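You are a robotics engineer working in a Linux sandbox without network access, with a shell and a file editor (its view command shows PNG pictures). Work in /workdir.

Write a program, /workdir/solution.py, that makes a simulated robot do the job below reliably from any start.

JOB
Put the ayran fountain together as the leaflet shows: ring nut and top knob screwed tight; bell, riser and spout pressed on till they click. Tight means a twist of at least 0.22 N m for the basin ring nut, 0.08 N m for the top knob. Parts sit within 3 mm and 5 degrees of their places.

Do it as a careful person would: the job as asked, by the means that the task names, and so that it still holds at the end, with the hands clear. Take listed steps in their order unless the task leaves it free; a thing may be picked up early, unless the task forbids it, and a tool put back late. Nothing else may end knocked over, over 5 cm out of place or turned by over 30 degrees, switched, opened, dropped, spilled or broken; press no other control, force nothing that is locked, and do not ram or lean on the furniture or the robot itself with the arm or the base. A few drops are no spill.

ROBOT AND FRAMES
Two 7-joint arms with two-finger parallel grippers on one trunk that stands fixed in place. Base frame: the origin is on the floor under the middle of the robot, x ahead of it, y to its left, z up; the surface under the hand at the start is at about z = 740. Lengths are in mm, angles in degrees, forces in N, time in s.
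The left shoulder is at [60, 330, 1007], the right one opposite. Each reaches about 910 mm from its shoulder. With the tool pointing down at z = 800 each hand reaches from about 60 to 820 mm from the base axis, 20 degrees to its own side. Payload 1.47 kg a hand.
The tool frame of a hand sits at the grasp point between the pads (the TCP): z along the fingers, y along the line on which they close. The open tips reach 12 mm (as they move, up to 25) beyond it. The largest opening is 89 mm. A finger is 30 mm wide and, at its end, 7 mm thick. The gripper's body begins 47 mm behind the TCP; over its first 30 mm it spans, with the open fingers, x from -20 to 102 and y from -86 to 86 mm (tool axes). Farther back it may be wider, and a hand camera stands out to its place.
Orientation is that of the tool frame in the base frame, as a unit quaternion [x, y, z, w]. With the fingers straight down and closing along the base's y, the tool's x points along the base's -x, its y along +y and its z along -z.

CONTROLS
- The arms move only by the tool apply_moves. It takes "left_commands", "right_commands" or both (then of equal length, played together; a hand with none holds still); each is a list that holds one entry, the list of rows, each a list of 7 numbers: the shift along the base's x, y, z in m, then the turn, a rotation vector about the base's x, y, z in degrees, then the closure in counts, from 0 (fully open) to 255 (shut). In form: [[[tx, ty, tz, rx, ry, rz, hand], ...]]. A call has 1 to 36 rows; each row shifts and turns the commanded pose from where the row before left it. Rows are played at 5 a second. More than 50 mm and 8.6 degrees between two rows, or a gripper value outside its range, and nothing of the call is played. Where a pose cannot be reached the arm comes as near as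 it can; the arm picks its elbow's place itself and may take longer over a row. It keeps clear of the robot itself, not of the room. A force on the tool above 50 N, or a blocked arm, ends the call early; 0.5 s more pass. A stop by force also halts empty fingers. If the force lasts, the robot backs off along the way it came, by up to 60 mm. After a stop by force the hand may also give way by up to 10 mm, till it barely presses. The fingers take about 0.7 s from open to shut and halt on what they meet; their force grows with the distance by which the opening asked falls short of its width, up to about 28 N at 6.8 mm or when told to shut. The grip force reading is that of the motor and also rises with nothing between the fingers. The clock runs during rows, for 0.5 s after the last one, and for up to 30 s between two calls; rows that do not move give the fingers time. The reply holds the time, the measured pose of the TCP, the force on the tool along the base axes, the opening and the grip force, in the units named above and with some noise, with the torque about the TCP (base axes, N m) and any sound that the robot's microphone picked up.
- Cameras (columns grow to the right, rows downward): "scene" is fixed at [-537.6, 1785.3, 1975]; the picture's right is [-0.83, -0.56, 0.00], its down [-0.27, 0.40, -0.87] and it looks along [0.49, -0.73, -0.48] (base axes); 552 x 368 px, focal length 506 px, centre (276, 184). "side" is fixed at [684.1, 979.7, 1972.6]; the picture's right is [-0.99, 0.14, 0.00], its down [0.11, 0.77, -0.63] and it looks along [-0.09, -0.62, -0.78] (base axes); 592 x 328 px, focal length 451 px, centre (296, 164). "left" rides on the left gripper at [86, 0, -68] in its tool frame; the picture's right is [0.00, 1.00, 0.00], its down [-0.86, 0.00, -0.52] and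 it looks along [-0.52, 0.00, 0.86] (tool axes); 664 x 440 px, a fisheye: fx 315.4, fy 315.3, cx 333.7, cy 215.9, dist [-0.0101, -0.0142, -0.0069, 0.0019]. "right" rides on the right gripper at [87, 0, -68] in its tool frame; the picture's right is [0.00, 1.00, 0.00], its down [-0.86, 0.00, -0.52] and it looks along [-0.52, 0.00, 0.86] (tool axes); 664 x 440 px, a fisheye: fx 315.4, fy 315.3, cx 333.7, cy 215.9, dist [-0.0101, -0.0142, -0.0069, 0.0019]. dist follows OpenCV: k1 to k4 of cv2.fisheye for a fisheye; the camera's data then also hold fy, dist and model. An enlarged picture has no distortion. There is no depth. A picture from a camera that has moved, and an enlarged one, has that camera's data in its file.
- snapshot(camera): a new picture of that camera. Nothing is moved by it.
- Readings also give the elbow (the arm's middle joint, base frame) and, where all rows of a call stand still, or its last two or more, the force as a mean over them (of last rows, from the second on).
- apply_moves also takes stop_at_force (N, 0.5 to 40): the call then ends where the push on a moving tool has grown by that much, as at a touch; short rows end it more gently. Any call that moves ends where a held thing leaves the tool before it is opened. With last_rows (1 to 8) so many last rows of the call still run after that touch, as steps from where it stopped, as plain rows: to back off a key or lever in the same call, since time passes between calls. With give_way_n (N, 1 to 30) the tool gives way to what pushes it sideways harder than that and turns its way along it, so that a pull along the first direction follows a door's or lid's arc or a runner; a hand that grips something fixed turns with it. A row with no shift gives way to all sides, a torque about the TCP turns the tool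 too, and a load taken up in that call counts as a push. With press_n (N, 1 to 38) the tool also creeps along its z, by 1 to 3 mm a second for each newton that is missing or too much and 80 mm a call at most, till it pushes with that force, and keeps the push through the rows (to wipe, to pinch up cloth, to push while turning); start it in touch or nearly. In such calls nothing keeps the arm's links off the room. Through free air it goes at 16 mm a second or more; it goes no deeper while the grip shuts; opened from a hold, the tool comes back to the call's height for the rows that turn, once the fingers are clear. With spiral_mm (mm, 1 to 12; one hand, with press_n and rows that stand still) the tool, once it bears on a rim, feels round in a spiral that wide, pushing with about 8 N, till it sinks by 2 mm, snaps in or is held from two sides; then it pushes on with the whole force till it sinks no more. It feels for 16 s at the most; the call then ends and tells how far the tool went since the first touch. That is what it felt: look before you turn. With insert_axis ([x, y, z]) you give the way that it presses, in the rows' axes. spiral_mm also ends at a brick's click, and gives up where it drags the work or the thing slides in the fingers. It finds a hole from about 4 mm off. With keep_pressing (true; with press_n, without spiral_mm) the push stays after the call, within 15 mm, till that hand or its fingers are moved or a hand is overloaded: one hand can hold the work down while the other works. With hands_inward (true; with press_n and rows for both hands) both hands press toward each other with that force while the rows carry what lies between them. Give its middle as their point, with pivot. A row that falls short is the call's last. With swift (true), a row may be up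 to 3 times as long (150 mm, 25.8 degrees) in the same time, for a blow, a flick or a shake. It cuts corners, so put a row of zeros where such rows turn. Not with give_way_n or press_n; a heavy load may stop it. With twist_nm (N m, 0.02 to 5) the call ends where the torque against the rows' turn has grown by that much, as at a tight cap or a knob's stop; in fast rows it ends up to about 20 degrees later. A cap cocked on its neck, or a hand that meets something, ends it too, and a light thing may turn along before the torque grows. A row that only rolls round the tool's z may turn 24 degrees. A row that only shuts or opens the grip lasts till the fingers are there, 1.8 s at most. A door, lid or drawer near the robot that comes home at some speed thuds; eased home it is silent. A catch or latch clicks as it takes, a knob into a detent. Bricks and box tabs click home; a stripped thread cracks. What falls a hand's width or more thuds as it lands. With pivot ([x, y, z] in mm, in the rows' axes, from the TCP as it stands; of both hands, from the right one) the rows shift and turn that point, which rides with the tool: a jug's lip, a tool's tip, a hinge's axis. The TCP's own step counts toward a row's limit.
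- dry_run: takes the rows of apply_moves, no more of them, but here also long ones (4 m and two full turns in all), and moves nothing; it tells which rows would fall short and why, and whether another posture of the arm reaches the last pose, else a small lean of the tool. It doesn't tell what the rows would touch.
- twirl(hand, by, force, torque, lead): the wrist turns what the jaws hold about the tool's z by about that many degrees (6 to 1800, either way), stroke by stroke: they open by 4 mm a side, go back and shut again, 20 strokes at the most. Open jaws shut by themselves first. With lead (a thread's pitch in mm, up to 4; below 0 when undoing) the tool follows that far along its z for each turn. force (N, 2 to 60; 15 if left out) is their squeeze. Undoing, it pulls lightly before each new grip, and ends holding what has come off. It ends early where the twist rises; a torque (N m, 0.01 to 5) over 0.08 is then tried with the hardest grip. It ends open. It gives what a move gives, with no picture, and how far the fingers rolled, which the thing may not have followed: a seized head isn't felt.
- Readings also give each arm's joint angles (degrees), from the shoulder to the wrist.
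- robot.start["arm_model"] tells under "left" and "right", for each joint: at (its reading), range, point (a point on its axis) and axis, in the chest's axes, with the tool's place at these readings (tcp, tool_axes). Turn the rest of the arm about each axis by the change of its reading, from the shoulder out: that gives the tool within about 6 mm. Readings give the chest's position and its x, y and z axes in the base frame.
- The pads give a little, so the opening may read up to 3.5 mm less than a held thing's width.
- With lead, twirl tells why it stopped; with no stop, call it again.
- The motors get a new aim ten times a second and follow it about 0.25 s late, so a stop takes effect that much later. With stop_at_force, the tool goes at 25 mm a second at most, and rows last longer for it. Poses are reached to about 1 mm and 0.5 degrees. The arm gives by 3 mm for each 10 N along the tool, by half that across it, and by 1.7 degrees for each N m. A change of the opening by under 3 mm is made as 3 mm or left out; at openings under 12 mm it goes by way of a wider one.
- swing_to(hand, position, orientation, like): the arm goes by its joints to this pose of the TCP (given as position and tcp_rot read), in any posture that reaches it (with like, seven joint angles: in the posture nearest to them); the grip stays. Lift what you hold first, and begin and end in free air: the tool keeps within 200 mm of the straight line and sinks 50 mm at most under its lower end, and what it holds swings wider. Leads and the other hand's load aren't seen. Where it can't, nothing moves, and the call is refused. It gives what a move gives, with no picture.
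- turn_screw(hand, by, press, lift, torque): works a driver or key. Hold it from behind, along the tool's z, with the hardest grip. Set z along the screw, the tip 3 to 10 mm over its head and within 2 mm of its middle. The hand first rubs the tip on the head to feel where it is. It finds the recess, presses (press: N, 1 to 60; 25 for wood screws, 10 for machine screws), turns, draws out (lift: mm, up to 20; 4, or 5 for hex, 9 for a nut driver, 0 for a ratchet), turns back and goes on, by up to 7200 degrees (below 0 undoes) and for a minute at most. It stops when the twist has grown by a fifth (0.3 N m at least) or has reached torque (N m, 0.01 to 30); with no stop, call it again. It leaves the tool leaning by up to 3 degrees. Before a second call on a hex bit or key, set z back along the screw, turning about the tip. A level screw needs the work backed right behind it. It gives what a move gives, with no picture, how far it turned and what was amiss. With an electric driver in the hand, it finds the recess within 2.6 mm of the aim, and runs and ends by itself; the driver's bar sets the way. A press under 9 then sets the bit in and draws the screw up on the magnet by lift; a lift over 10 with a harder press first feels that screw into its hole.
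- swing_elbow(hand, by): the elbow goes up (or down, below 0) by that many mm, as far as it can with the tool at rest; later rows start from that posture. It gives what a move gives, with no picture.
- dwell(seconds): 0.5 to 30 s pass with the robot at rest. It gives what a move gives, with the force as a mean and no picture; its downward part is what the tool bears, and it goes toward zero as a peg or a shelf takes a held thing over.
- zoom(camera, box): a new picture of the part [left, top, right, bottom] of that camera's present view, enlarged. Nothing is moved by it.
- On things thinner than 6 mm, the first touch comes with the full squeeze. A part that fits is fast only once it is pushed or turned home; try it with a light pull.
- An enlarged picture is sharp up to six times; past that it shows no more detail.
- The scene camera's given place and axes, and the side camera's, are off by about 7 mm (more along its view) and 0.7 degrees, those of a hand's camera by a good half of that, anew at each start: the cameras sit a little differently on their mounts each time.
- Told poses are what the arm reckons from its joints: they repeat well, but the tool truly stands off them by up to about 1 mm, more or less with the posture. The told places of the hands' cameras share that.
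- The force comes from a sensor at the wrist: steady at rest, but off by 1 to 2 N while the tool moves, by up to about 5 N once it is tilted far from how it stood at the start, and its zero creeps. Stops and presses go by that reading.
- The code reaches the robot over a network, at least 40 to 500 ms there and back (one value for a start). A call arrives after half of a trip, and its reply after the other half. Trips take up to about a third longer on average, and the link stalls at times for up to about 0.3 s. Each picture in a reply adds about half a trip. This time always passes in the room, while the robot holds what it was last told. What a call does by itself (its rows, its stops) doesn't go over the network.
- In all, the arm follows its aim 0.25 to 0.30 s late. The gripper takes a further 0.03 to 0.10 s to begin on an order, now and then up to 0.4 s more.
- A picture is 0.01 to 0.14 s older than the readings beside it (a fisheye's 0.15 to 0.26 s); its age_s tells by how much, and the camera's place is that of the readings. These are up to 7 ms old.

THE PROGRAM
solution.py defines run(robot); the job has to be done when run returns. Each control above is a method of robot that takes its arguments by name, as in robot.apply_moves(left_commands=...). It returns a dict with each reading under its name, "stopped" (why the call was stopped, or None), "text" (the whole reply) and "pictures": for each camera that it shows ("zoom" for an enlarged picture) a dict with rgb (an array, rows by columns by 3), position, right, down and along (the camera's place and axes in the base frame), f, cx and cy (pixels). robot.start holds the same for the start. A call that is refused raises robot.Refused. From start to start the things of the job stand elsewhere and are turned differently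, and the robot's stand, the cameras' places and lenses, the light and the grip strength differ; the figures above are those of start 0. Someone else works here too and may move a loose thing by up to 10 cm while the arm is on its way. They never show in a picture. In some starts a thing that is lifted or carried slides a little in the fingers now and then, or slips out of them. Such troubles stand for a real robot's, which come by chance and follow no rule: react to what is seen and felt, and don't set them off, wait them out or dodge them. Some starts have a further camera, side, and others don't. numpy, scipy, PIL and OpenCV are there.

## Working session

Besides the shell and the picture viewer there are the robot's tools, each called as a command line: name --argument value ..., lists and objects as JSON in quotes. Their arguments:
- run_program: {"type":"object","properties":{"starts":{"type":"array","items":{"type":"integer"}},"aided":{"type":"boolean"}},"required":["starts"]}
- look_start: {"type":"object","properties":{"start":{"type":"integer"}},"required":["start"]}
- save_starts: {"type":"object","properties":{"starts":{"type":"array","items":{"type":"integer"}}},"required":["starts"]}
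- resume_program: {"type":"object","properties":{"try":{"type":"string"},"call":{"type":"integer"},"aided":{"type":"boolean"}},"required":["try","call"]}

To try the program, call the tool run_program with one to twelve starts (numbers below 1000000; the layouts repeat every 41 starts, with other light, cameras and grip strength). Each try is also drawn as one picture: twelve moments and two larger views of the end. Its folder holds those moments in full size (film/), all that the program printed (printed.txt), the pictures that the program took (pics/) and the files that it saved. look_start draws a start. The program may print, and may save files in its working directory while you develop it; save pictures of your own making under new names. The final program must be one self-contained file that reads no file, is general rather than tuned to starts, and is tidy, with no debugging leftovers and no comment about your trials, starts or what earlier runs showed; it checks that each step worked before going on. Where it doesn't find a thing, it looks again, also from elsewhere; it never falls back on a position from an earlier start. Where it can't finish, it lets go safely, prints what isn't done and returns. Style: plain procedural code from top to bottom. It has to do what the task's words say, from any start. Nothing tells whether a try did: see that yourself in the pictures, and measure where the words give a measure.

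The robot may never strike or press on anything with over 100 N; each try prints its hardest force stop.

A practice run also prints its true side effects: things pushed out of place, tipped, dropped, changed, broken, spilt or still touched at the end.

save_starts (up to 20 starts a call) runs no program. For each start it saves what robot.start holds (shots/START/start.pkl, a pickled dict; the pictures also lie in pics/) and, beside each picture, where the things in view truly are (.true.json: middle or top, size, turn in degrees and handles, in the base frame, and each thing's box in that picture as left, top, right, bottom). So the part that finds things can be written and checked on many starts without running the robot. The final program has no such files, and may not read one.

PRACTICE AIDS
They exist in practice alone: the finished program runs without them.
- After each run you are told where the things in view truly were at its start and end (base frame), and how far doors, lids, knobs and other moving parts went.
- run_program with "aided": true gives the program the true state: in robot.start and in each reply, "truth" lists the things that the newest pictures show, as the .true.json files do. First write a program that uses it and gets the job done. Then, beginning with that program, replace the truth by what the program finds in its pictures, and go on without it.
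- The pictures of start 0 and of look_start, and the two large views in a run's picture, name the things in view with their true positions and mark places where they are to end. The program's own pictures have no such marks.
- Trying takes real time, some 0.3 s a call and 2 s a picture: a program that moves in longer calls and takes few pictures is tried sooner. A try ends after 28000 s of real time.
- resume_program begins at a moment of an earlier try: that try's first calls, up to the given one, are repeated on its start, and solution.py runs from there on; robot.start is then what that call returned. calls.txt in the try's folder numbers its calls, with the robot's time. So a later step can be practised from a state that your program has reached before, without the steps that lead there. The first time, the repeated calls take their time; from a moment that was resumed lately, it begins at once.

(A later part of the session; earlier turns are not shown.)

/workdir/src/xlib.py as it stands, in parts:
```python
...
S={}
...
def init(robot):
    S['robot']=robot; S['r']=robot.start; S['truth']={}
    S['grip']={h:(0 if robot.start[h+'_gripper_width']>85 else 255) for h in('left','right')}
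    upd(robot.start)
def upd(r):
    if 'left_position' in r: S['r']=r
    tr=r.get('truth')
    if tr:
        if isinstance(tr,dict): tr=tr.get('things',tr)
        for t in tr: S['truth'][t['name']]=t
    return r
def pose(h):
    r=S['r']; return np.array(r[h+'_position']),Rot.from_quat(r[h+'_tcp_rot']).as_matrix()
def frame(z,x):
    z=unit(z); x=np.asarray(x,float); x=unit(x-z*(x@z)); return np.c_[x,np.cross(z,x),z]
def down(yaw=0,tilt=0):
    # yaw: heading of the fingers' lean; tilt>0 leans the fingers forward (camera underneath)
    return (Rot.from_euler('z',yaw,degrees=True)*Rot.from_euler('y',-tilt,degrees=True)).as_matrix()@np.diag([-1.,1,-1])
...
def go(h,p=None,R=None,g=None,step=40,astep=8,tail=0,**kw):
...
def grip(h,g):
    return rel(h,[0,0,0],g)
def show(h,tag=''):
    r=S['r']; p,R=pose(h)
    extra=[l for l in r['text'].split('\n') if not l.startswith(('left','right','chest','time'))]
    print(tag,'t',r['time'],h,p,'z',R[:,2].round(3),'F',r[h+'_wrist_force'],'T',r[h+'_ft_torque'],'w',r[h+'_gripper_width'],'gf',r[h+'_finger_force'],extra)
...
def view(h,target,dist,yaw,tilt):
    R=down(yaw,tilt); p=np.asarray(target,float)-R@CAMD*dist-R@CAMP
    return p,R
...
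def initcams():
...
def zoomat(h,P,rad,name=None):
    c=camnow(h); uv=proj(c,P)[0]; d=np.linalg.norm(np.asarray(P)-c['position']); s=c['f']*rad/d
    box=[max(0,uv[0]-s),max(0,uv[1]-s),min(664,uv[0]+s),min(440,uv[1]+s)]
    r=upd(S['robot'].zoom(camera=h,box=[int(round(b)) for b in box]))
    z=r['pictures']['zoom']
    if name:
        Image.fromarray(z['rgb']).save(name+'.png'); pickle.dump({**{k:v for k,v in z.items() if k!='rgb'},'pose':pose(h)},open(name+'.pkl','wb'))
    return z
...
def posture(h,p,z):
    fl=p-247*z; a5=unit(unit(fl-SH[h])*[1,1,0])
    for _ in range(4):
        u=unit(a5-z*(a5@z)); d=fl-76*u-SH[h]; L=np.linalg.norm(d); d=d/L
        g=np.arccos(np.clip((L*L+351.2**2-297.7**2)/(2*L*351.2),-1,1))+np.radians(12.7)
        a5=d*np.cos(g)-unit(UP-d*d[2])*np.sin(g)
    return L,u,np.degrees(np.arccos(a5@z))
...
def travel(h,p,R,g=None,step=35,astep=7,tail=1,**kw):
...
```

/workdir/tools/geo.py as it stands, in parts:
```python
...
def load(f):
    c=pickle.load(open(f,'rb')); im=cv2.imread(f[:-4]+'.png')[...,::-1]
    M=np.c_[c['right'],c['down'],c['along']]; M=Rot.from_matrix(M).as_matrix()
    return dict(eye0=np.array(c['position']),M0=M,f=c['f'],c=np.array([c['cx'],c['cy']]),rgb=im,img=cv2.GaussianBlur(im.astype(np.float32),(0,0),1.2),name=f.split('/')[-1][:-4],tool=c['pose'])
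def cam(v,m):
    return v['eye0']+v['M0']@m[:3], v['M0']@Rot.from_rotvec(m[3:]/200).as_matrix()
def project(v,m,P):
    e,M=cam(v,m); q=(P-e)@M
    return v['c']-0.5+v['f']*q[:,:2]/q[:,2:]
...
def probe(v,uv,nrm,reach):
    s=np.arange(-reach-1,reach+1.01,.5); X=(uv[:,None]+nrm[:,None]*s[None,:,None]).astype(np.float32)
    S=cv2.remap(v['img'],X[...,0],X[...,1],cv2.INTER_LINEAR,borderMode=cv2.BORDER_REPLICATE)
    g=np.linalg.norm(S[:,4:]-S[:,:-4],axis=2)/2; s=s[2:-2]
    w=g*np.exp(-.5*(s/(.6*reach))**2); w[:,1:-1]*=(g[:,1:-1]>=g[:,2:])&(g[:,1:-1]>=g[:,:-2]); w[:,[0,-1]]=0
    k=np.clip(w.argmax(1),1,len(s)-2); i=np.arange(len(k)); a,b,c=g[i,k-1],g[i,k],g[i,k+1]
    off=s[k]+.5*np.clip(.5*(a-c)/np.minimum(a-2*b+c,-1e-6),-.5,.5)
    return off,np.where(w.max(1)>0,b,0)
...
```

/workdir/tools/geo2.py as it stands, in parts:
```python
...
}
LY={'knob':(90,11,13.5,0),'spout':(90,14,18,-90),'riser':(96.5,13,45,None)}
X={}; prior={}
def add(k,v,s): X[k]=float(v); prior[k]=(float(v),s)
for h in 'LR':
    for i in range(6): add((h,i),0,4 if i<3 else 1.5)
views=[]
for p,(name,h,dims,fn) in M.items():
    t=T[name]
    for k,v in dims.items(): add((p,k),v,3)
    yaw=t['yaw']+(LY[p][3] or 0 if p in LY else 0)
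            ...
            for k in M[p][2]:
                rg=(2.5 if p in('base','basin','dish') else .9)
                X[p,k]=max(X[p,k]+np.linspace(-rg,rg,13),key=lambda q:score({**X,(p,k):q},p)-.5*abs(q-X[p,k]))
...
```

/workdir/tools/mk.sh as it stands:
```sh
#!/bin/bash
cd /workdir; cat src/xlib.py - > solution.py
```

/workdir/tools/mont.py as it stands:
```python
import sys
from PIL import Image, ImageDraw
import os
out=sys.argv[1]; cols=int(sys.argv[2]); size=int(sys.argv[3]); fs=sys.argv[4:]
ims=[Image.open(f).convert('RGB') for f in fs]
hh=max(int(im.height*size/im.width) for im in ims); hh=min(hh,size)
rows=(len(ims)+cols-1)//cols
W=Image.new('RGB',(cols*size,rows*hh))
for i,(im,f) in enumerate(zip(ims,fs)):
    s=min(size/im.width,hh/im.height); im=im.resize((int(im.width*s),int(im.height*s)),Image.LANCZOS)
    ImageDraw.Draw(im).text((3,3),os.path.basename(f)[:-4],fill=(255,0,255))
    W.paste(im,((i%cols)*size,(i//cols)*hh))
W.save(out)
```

View /tmp/m1.png

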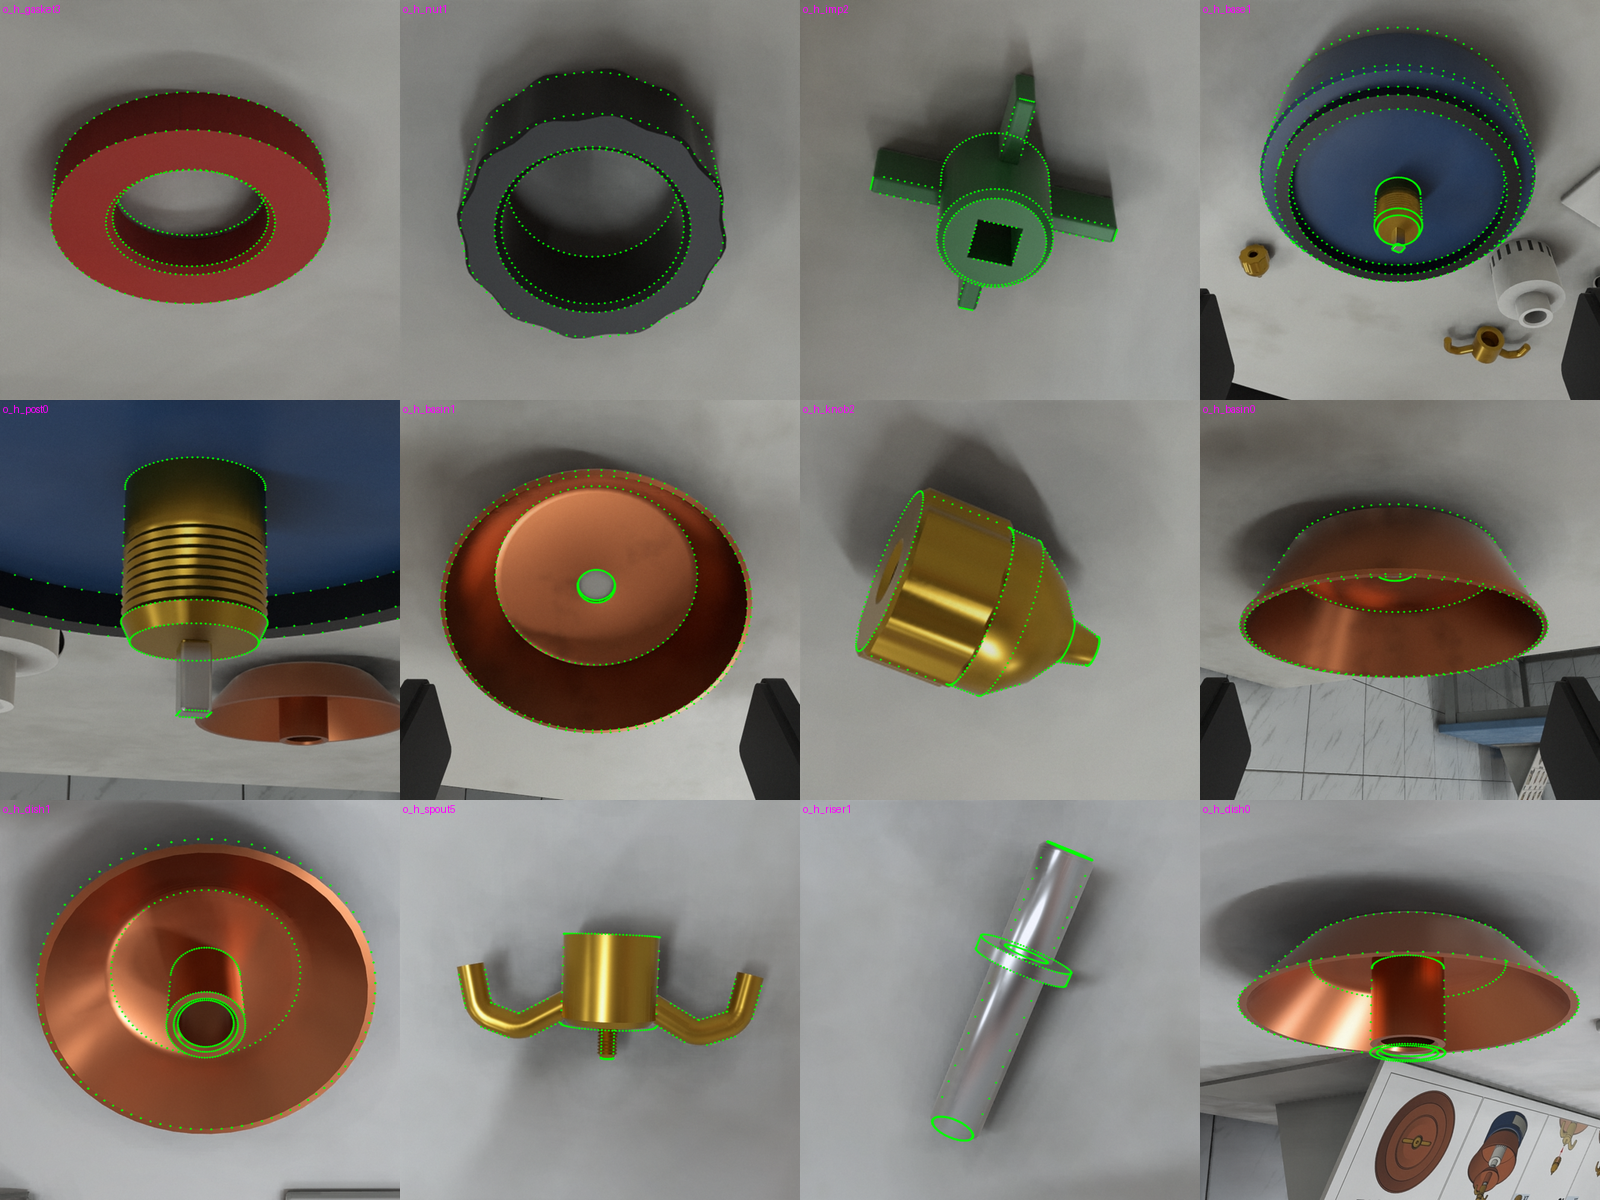

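```bash
cd /workdir/tools; python3 - <<'E'
s=open('geo2.py').read()
s=s.replace("add((h,i),0,4 if i<3 else 1.5)","add((h,i),{'L':[0,-.3,-11.5,.3,1.1,-.3],'R':[-1.8,-.8,-4,-.7,-1.7,-1.3]}[h][i],8 if i<3 else 3)")
s=s.replace("    for k,v in dims.items(): add((p,k),v,3)","""    for k,v in dims.items(): add((p,k),INIT[p].get(k,v),.02 if (p,k) in (('base','R'),('basin','R'),('dish','R'),('riser','H')) else 3)""")
s=s.replace("X={}; prior={}","""X={}; prior={}
INIT=dict(gasket=dict(R=26,H=9,ri=14.5,rc=15.7,zc_=7.8),nut=dict(R=20.9,H=16,ri=14.3,rc=15.4,zc_=14.8),imp=dict(R=8.5,H=18,rc=7.5,zc_=17,L=19,t=1.5,hb=9,h=3.4),
base=dict(R=85,z1=50,r2=83,H=52,ro=74,ri=66,zr=61,rp=14,zp=80,rt=12.2,zt=84,h=2.8),basin=dict(R=104.5,H=60,ri=101.5,rf=80,zf=3.5,rb=81,rh=15,H2=60),
knob=dict(R=11,z1=12,r2=10.5,z2=16,r3=6.9,z3=21,r4=3,z4=24,r5=2,H=28),bell=dict(R=26.4,z1=45,rn=13,H=61,rc=10,ri=8.6,zc_=59.6),
dish=dict(R=55.5,zr=18,ri=53,rf=35,zf=3,rb=36.5,rs=12.4,H=32,rc=10,rh=8.8,zr2=18),spout=dict(R=14,z1=26,rs=2.7,H=36,rc=10,rh=8.7,x1=26,a1=27.8,x2=37.6,a2=23.8,x3=41,a3=10,ra=3.8),
riser=dict(R=8.2,H=92,rc=14.4,z1=32,z2=36,ri=6.7),stand=dict(R=14,H=22,rc=10.2,ri=9.2,zp=4,h=35))""")
s=s.replace("rg=(2.5 if p in('base','basin','dish') else .9)","if prior[p,k][1]<.1 or p=='riser': continue\n                rg=(1.2 if p in('base','basin') else .5)")
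s=s.replace("(96.5,13,45,None)","(96.5,13,46,None)").replace("(90,11,13.5,0)","(90,11.3,14,0)")
open('geo2.py','w').write(s)
E
time python3 geo2.py; python3 mont.py /tmp/m1.png 4 400 /tmp/o_h_{nut2,base1,post0,basin1,dish1,spout5,riser1,dish0}.png
```

```text
0 5.32 22.85 | 1 0.63 1.91 | 2 0.55 1.43 | 3 0.54 1.46 | 4 0.43 1.28 | 5 0.41 1.15 | 6 0.47 1.04 | 7 0.39 0.92 | 8 0.36 0.97 | 9 0.4 0.86 | 10 0.35 0.88 | 11 0.33 0.86 | 12 0.35 0.74 | 13 0.34 0.74 | 14 0.34 0.72 | 
L [-0.07, -0.23, -12.15, 0.39, 1.09, -0.33]
R [-1.89, -1.11, -4.86, -0.85, -1.64, -1.39]
gasket R=26.1 H=9.0 ri=14.6 rc=15.8 zc_=7.8 x=371.9 y=208.8 yaw=40.0 dz=0.0 tilt=0.0 viewoff [0.09 0.15 0.18]
nut R=20.9 H=15.2 ri=14.5 rc=15.5 zc_=14.2 x=377.7 y=349.7 yaw=160.0 dz=0.4 tilt=0.0 viewoff [0.18 0.13 0.14]
imp R=8.5 H=18.0 rc=7.5 zc_=17.0 L=19.0 t=1.5 hb=8.6 h=3.4 x=673.2 y=217.4 yaw=65.6 dz=-0.0 tilt=0.0 viewoff [0.13 0.14 0.02]
base R=85.0 z1=48.3 r2=83.0 H=50.5 ro=74.0 ri=65.9 zr=59.4 rp=14.0 zp=78.7 rt=12.2 zt=82.6 h=2.9 x=587.7 y=86.3 yaw=3.6 dz=-0.1 tilt=0.0 viewoff [0.19 0.17 0.12]
basin R=104.5 H=60.6 ri=101.5 rf=80.3 zf=3.7 rb=79.4 rh=15.0 H2=60.5 x=706.8 y=462.2 yaw=84.0 dz=0.1 tilt=0.0 viewoff [0.08 0.06 0.01]
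knob R=10.6 z1=12.1 r2=10.5 z2=16.1 r3=6.9 z3=21.1 r4=3.0 z4=24.1 r5=2.0 H=28.1 x=430.1 y=119.9 yaw=-144.2 dz=0.3 tilt=89.9 viewoff [0.19 0.23 0.14]
bell R=26.5 z1=44.7 rn=13.0 H=60.7 rc=10.0 ri=8.6 zc_=59.4 x=553.7 y=-65.7 yaw=-89.0 dz=-0.2 tilt=0.0 viewoff [0.15 0.14 0.2 ]
dish R=55.5 zr=21.3 ri=53.0 rf=34.5 zf=2.4 rb=35.7 rs=12.5 H=31.3 rc=10.1 rh=8.9 zr2=18.0 x=726.6 y=-220.4 yaw=-28.0 dz=0.1 tilt=0.0 viewoff [0.31 0.16 0.42]
spout R=13.9 z1=25.7 rs=1.9 H=36.0 rc=9.9 rh=8.7 x0=13.9 a0=21.2 x1=26.2 a1=28.0 x2=37.9 a2=24.0 x3=41.1 a3=10.0 ra=3.8 x=447.5 y=-119.2 yaw=-153.3 dz=-0.3 tilt=90.3 viewoff [0.13 0.24 0.26]
riser R=8.4 H=92.0 rc=14.5 z1=32.0 z2=36.1 ri=6.8 x=559.7 y=-166.6 yaw=236.5 dz=-0.6 tilt=96.5 viewoff [0.23 0.2  0.28]
stand R=14.1 H=20.7 rc=10.2 ri=9.2 zp=3.2 h=35.2 x=655.6 y=-75.1 yaw=-90.0 dz=0.1 tilt=0.0 viewoff [0.11 0.   0.07]
real	0m34.949s
user	0m34.242s
sys	0m0.864s
```

View /tmp/m1.png

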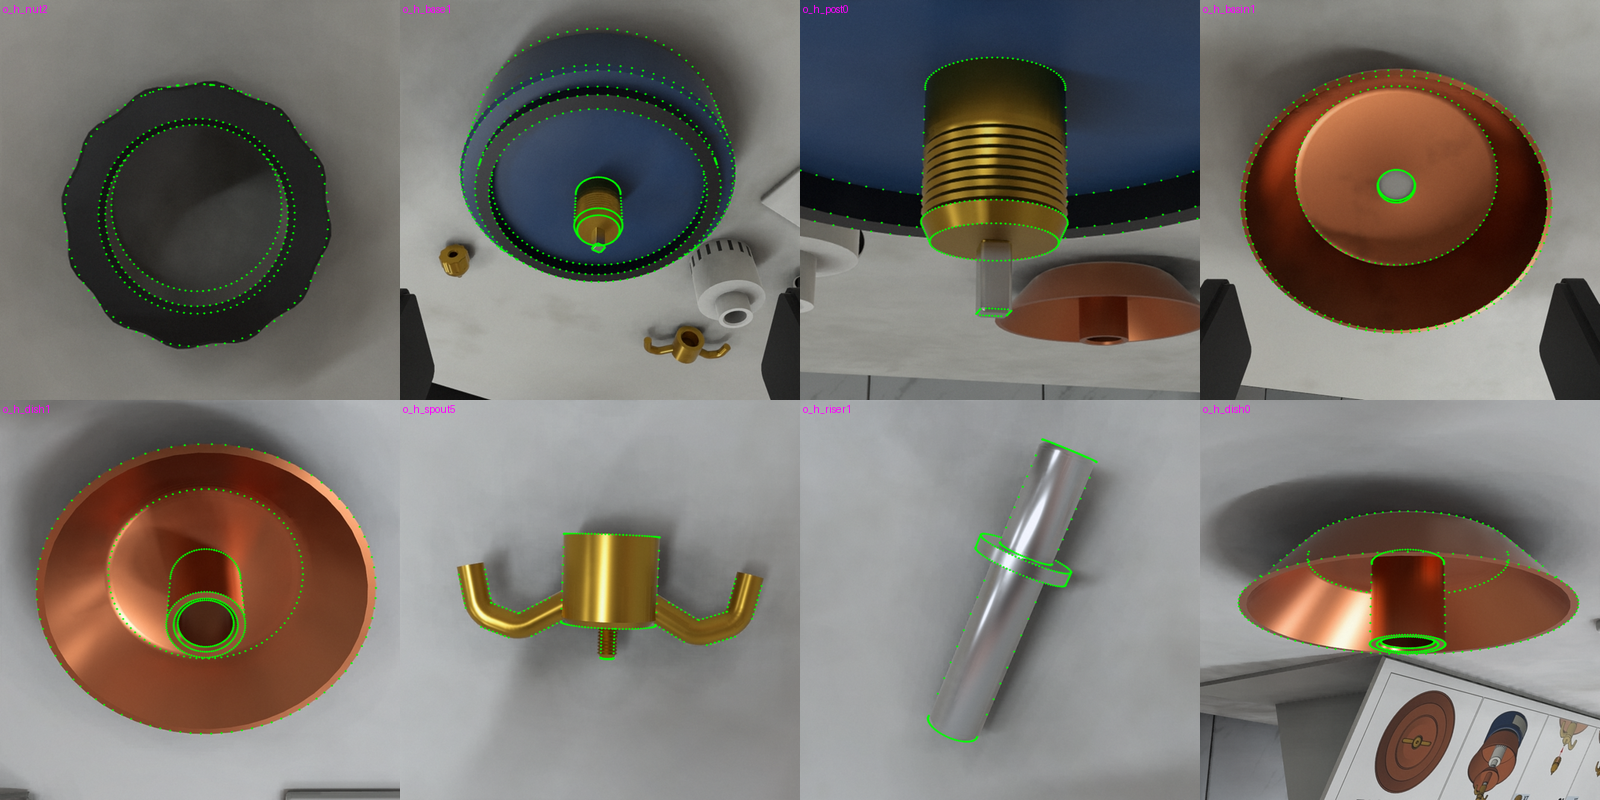

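```bash
cd /workdir
tools/mk.sh <<'E'
def run(robot):
    init(robot); initcams()
    for h in ('left','right'):
        for k,box in enumerate([[110,235,290,415],[380,235,560,415],[130,215,540,400]]):
            z=robot.zoom(camera=h,box=box)['pictures']['zoom']
            Image.fromarray(z['rgb']).save(f'f_{h}{k}.png'); pickle.dump({**{a:b for a,b in z.items() if a!='rgb'},'pose':pose(h)},open(f'f_{h}{k}.pkl','wb'))
    h='left'
    travel('right',[300,-450,1100],down(180))
    for tgt in ([560,100,900],[600,60,950],[601,61,948]):
        travel(h,tgt,down(150)); out=[]
        for i in range(4):
            p,R=pose(h); out.append((p-tgt).round(1).tolist()+Rot.from_matrix(R@down(150).T).as_rotvec(degrees=True).round(2).tolist())
            if i==0: upd(robot.dwell(seconds=1))
            else: go(h,tgt,down(150))
        print(out)
E
```

```text
(no output)
```

run_program --starts '[17]' --aided true

```text
start 17: the program ran to its end; ended at 28 s after 22 calls; force stops 0; side effects: none; picture: runs/009_start17/film.png
truly, at the start (base frame, mm): fountain base middle [586.0, 87.0, 788.0], turned 4.0 degrees; basin gasket middle [370.0, 210.0, 744.0], turned 40.0 degrees; copper basin middle [705.0, 463.0, 770.0], turned 84.0 degrees; pump impeller middle [672.0, 218.0, 749.0], turned 66.0 degrees; foam dish middle [726.0, -220.0, 756.0], turned -28.0 degrees; basin ring nut middle [376.0, 350.0, 748.0], turned 160.0 degrees; pump bell middle [553.0, -66.0, 770.0], turned -89.0 degrees; riser tube middle [559.0, -167.0, 753.0], turned -62.0 degrees; twin spout middle [447.0, -119.0, 754.0], turned -63.0 degrees; top knob middle [428.0, 121.0, 751.0], turned -144.0 degrees; tube stand middle [655.0, -75.0, 751.0], turned -90.0 degrees
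truly, at the end (base frame, mm): fountain base middle [586.0, 87.0, 788.0], turned 4.0 degrees; basin gasket middle [370.0, 210.0, 744.0], turned 40.0 degrees; copper basin middle [705.0, 463.0, 770.0], turned 84.0 degrees; pump impeller middle [672.0, 218.0, 749.0], turned 66.0 degrees; foam dish middle [726.0, -220.0, 756.0], turned -28.0 degrees; basin ring nut middle [376.0, 350.0, 748.0], turned 160.0 degrees; pump bell middle [553.0, -66.0, 770.0], turned -89.0 degrees; riser tube middle [559.0, -167.0, 753.0], turned -62.0 degrees; twin spout middle [447.0, -119.0, 754.0], turned -63.0 degrees; top knob middle [428.0, 121.0, 751.0], turned -144.0 degrees; tube stand middle [655.0, -75.0, 751.0], turned -90.0 degrees; leaflet middle [872.0, 110.0, 873.0], turned -83.0 degrees
[[1.0, 1.1, -0.7, 0.14, 0.08, -0.02], [0.7, 0.3, -0.8, 0.14, 0.08, -0.13], [0.7, 0.5, 0.2, 0.14, 0.08, -0.13], [-0.7, 0.5, 0.4, -0.2, -0.3, 0.45]]
[[0.2, -0.4, 0.3, -0.19, 0.17, -0.13], [0.1, -0.1, 0.5, -0.3, 0.2, -0.13], [0.1, 0.0, 0.5, 0.22, -0.06, -0.13], [0.1, 0.0, -0.9, 0.22, -0.06, -0.13]]
[[-0.2, 0.0, 0.1, 0.22, -0.06, -0.13], [-0.2, -0.1, 0.1, 0.22, -0.06, -0.13], [-0.1, -0.1, 0.5, -0.64, -0.18, -0.13], [-0.2, -0.1, -0.8, 0.22, -0.06, -0.13]]
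```

```bash
cd /workdir/runs/009_start17; python3 - <<'E'
import cv2,numpy as np
ims=[cv2.resize(cv2.imread(f'f_{n}.png'),(500,500),interpolation=cv2.INTER_AREA) for n in('left0','left1','right0')]
cv2.imwrite('/tmp/m1.png',(255*(np.hstack(ims)/255.)**.55).astype(np.uint8))
E
```

```text
(no output)
```

View /tmp/m1.png

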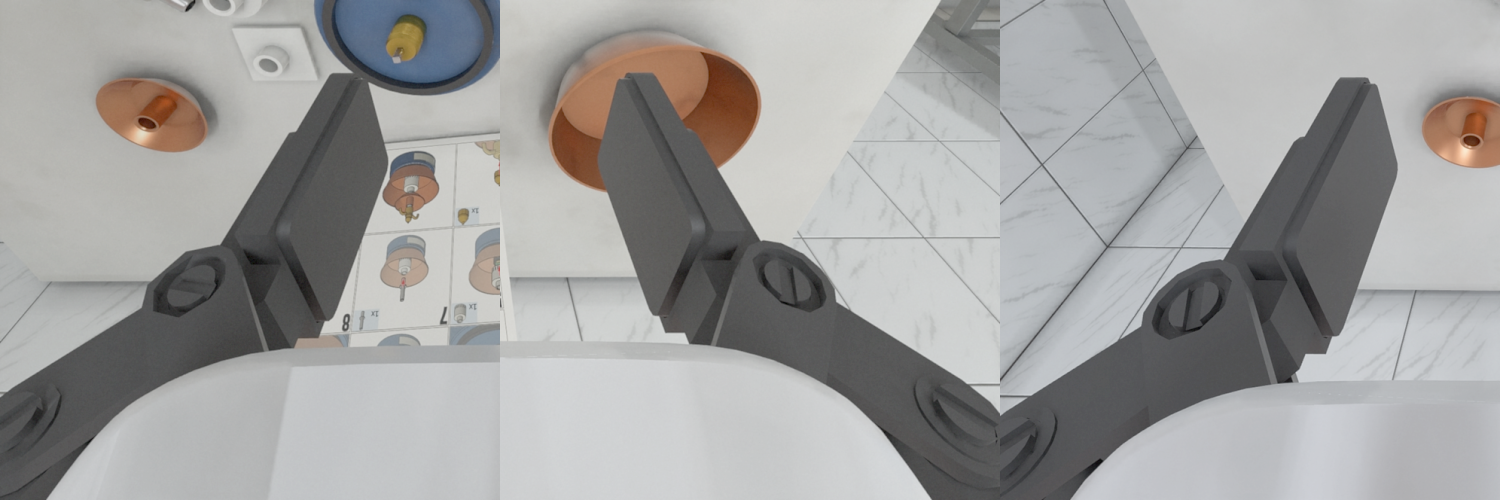

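```bash
cd /workdir
tools/mk.sh <<'E'
def tip(w): return np.sqrt(2500-(w/2-11)**2)-25
def cnt(w): return float(np.clip(round((88.8-w)/0.349),0,255))
def run(robot):
    init(robot); initcams()
    print({k:v for k,v in S['truth'].get('leaflet',{}).items()})
    travel('left',[330,420,1050],down(180))
    # knob
    yaw=np.radians(-144.2); a=np.array([np.cos(yaw),np.sin(yaw),0]); o=np.array([428.3,120.8,751.3])-14*a
    RA=frame([0,0,-1],-a); pA=o+a*(5-15); pA[2]=740+2+tip(23)
    travel('right',pA+[0,0,120],RA,g=cnt(45)); go('right',pA+[0,0,20],RA); go('right',pA,RA,step=5,tail=1); show('right','at')
    grip('right',255); show('right','grip')
    p,R=pose('right'); oT=R.T@(o-p); aT=R.T@a
    go('right',pA+[0,0,120],RA,step=15); zoomat('right',pose('right')[0]+R@oT,30,'k0')
    H=np.array([430,0,900.]); s=np.sqrt(.5)
    RA=frame([0,s,-s],[0,-1,-1]); travel('right',H-RA@oT,RA); show('right','H'); print(S['r']['right_joint angles'])
    p,R=pose('right'); o=p+R@oT; a=R@aT
    RB=frame(-a,[1,0,0]); pB=o+a*(7+tip(23))
    travel('left',pB+a*70,RB,g=cnt(40)); show('left','pre'); print(S['r']['left_joint angles']); zoomat('left',o+a*10,45,'k1')
    print(robot.dry_run(left_commands=[[list(-a*.07)+[0,0,0,cnt(40)]]])['text'])
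    go('left',pB+a*15,RB,step=15); go('left',pB,RB,step=3,tail=2,stop_at_force=4); show('left','in'); print('short by',(pose('left')[0]-pB).round(1))
    zoomat('left',o+a*10,35,'k2')
    grip('left',255); show('left','grip'); show('right')
    grip('right',cnt(45)); show('left','released')
    p,R=pose('right'); go('right',p-R[:,2]*70,R,step=15)
    zoomat('left',o+a*10,25,'k3'); show('left'); print(S['truth']['top knob'])
E
```

```text
(no output)
```

run_program --starts '[17]' --aided true

```text
start 17: the program ran to its end; ended at 34 s after 18 calls; force stops 0; side effects: af finial is still touched; picture: runs/010_start17/film.png
truly, at the start (base frame, mm): fountain base middle [586.0, 87.0, 788.0], turned 4.0 degrees; basin gasket middle [370.0, 210.0, 744.0], turned 40.0 degrees; copper basin middle [705.0, 463.0, 770.0], turned 84.0 degrees; pump impeller middle [672.0, 218.0, 749.0], turned 66.0 degrees; foam dish middle [726.0, -220.0, 756.0], turned -28.0 degrees; basin ring nut middle [376.0, 350.0, 748.0], turned 160.0 degrees; pump bell middle [553.0, -66.0, 770.0], turned -89.0 degrees; riser tube middle [559.0, -167.0, 753.0], turned -62.0 degrees; twin spout middle [447.0, -119.0, 754.0], turned -63.0 degrees; top knob middle [428.0, 121.0, 751.0], turned -144.0 degrees; tube stand middle [655.0, -75.0, 751.0], turned -90.0 degrees
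truly, at the end (base frame, mm): fountain base middle [586.0, 87.0, 788.0], turned 4.0 degrees; basin gasket middle [370.0, 210.0, 744.0], turned 40.0 degrees; copper basin middle [705.0, 463.0, 770.0], turned 84.0 degrees; pump impeller middle [672.0, 218.0, 749.0], turned 66.0 degrees; foam dish middle [726.0, -220.0, 756.0], turned -28.0 degrees; basin ring nut middle [376.0, 350.0, 748.0], turned 160.0 degrees; pump bell middle [553.0, -66.0, 770.0], turned -89.0 degrees; riser tube middle [559.0, -167.0, 753.0], turned -62.0 degrees; twin spout middle [447.0, -119.0, 754.0], turned -63.0 degrees; top knob middle [429.0, 10.0, 909.0], turned -88.0 degrees; tube stand middle [655.0, -75.0, 751.0], turned -90.0 degrees
{}
at t 14.0 right [447.1 134.8 767.1] z [ 0.005 -0.003 -1.   ] F [-0.1, 0.1, 0.1] T [-0.02, -0.02, 0.0] w 45.2 gf 0.1 []
grip t 15.7 right [447.1 134.8 767.1] z [ 0.005 -0.003 -1.   ] F [-0.3, 0.3, 0.1] T [-0.05, -0.06, -0.01] w 22.8 gf 27.5 []
H t 23.0 right [430.1 -17.5 904.8] z [-0.001  0.705 -0.71 ] F [0.2, 0.4, -0.5] T [0.05, -0.01, 0.03] w 22.8 gf 27.9 []
[49.6, -0.2, -21.4, 137.1, 68.6, 41.8, 64.4]
pre t 26.0 left [429.2  73.3 971.8] z [ 0.004 -0.706 -0.708] F [0.0, -0.2, 0.0] T [0.01, 0.01, 0.01] w 40.5 gf 0.1 []
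[58.3, -15.6, -37.0, 139.8, 48.0, 45.3, -11.3]
every row is in reach
in t 29.8 left [429.7  23.  924. ] z [ 0.011 -0.711 -0.704] F [-0.1, 0.1, 0.0] T [-0.01, 0.0, 0.03] w 40.5 gf 0.0 []
short by [0.2 0.  1.1]
grip t 31.1 left [429.7  22.7 923.8] z [ 0.011 -0.712 -0.702] F [-0.4, -0.4, 1.6] T [0.02, 0.0, 0.02] w 22.8 gf 27.7 []
 t 31.1 right [430.  -17.7 904.1] z [-0.001  0.703 -0.712] F [0.6, 0.5, -2.2] T [-0.02, 0.0, 0.0] w 22.8 gf 28.4 []
released t 32.1 left [429.5  23.3 923.3] z [ 0.011 -0.711 -0.704] F [-0.2, 0.0, 0.1] T [0.0, -0.02, 0.04] w 22.8 gf 27.7 []
 t 33.7 left [429.5  23.2 923.3] z [ 0.011 -0.711 -0.704] F [-0.2, 0.0, 0.0] T [0.01, -0.02, 0.04] w 22.8 gf 27.2 []
{'name': 'top knob', 'centre': [429.0, 10.0, 909.0], 'size': [23.0, 23.0, 28.0], 'yaw': -88.0, 'tilt': 46, 'foot_top_z': [890.0, 927.0]}
```

```bash
cd /workdir/runs/010_start17; python3 ../../tools/mont.py /tmp/m1.png 4 380 k0.png k1.png k2.png k3.png
```

```text
(no output)
```

View /tmp/m1.png

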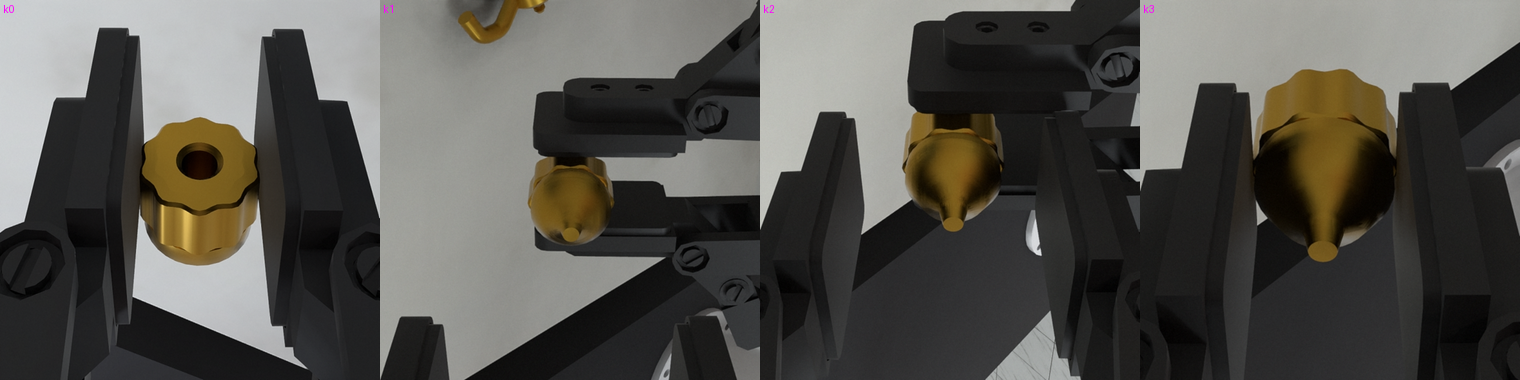

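```bash
cd /workdir/tools; cat > fing.py <<'E'
from geo import *
D='/workdir/runs/009_start17/'
mm={'left':np.array([-0.07,-0.23,-12.15,0.39,1.09,-0.33]),'right':np.array([-1.89,-1.11,-4.86,-0.85,-1.64,-1.39])}
# picks in the 500 px picture of left0: (u0,v0,u1,v1, plane axis, value)
picks=[(370,92,385,150,1,-44.6),(383,185,335,308,1,-44.6),(335,74,352,74,0,13),(327,80,302,124,0,15),(286,140,228,232,0,8),(135,318,60,368,0,7)]
v=load(D+'f_left0.pkl'); p,R=v['tool']; e,M=cam(v,mm['left'])
seg=[]
for u0,v0,u1,v1,ax,val in picks:
    S=[]
    for u,w in((u0,v0),(u1,v1)):
        d=R.T@M@np.r_[(np.array([u,w])*664/500-v['c'])/v['f'],1]; o=R.T@(e-p); q=o+d*(val-o[ax])/d[ax]; S.append(q*[1,-1,1])
    seg.append(np.array(S))
V=[(load(D+f'f_{h}{k}.pkl'),mm[h],np.array([1,2*k-1,1])) for h in mm for k in(0,1)]
t=np.linspace(0,1,20)[:,None]
for it,reach in enumerate((12,8,5,4,4)):
    for S,pk in zip(seg,picks):
        rows=[];rhs=[];per=[]
        d=S[1]-S[0]; d/=np.linalg.norm(d); nrm=np.cross(d,np.eye(3)[pk[4]]); nrm/=np.linalg.norm(nrm)
        for v,m,sg in V:
            p,R=v['tool']; f=lambda Q:project(v,m,p+(Q*sg)@R.T); Q=S[0]+t*(S[1]-S[0]); uv=f(Q); tt=f(Q+.1*d)-uv; n=np.c_[-tt[:,1],tt[:,0]]; n/=np.linalg.norm(n,axis=1)[:,None]
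            off,g=probe(v,uv,n,reach); j=((f(Q+.01*nrm)-uv)*n).sum(1)/.01; w=g/(g+10)/(1+(off/reach*3)**2)
            rows.append(np.c_[j*(1-t[:,0]),j*t[:,0]]*w[:,None]); rhs.append(off*w); per.append(round(float(np.median(off/j)),2))
        x=np.linalg.lstsq(np.vstack(rows),np.concatenate(rhs),rcond=None)[0]; S+=x[:,None]*nrm
        if it==4: print(S.round(2).tolist(),per)
out=[]
for v,m,sg in V[:3]:
    p,R=v['tool']; im=(255*(v['rgb'][...,::-1]/255.)**.55).astype(np.uint8).copy()
    for S in seg:
        for u in project(v,m,p+((S[0]+t*(S[1]-S[0]))*sg)@R.T)[::2]: cv2.circle(im,(int(u[0]*8),int(u[1]*8)),10,(0,255,0),-1,cv2.LINE_AA,3)
    out.append(im[60:560,100:600])
cv2.imwrite('/tmp/m1.png',np.hstack(out))
E
python3 fing.py
```

```text
[[9.17, 44.6, 11.38], [-9.51, 44.6, 11.34]] [0.72, -0.4, -0.05, 0.84]
[[-15.34, 44.6, 4.94], [-15.31, 44.6, -23.68]] [0.15, -0.2, 1.16, -0.06]
[[13.0, 52.14, 12.24], [13.0, 48.38, 12.06]] [-0.07, 0.63, -0.21, -0.6]
[[15.0, 51.8, 7.67], [15.0, 51.88, -4.75]] [0.0, 0.22, 0.46, -0.04]
[[8.0, 57.98, -2.44], [8.0, 58.11, -22.48]] [0.02, 0.11, 0.38, -0.13]
[[7.0, 65.78, -34.8], [7.0, 71.81, -40.99]] [0.08, -0.19, -0.02, -0.08]
```

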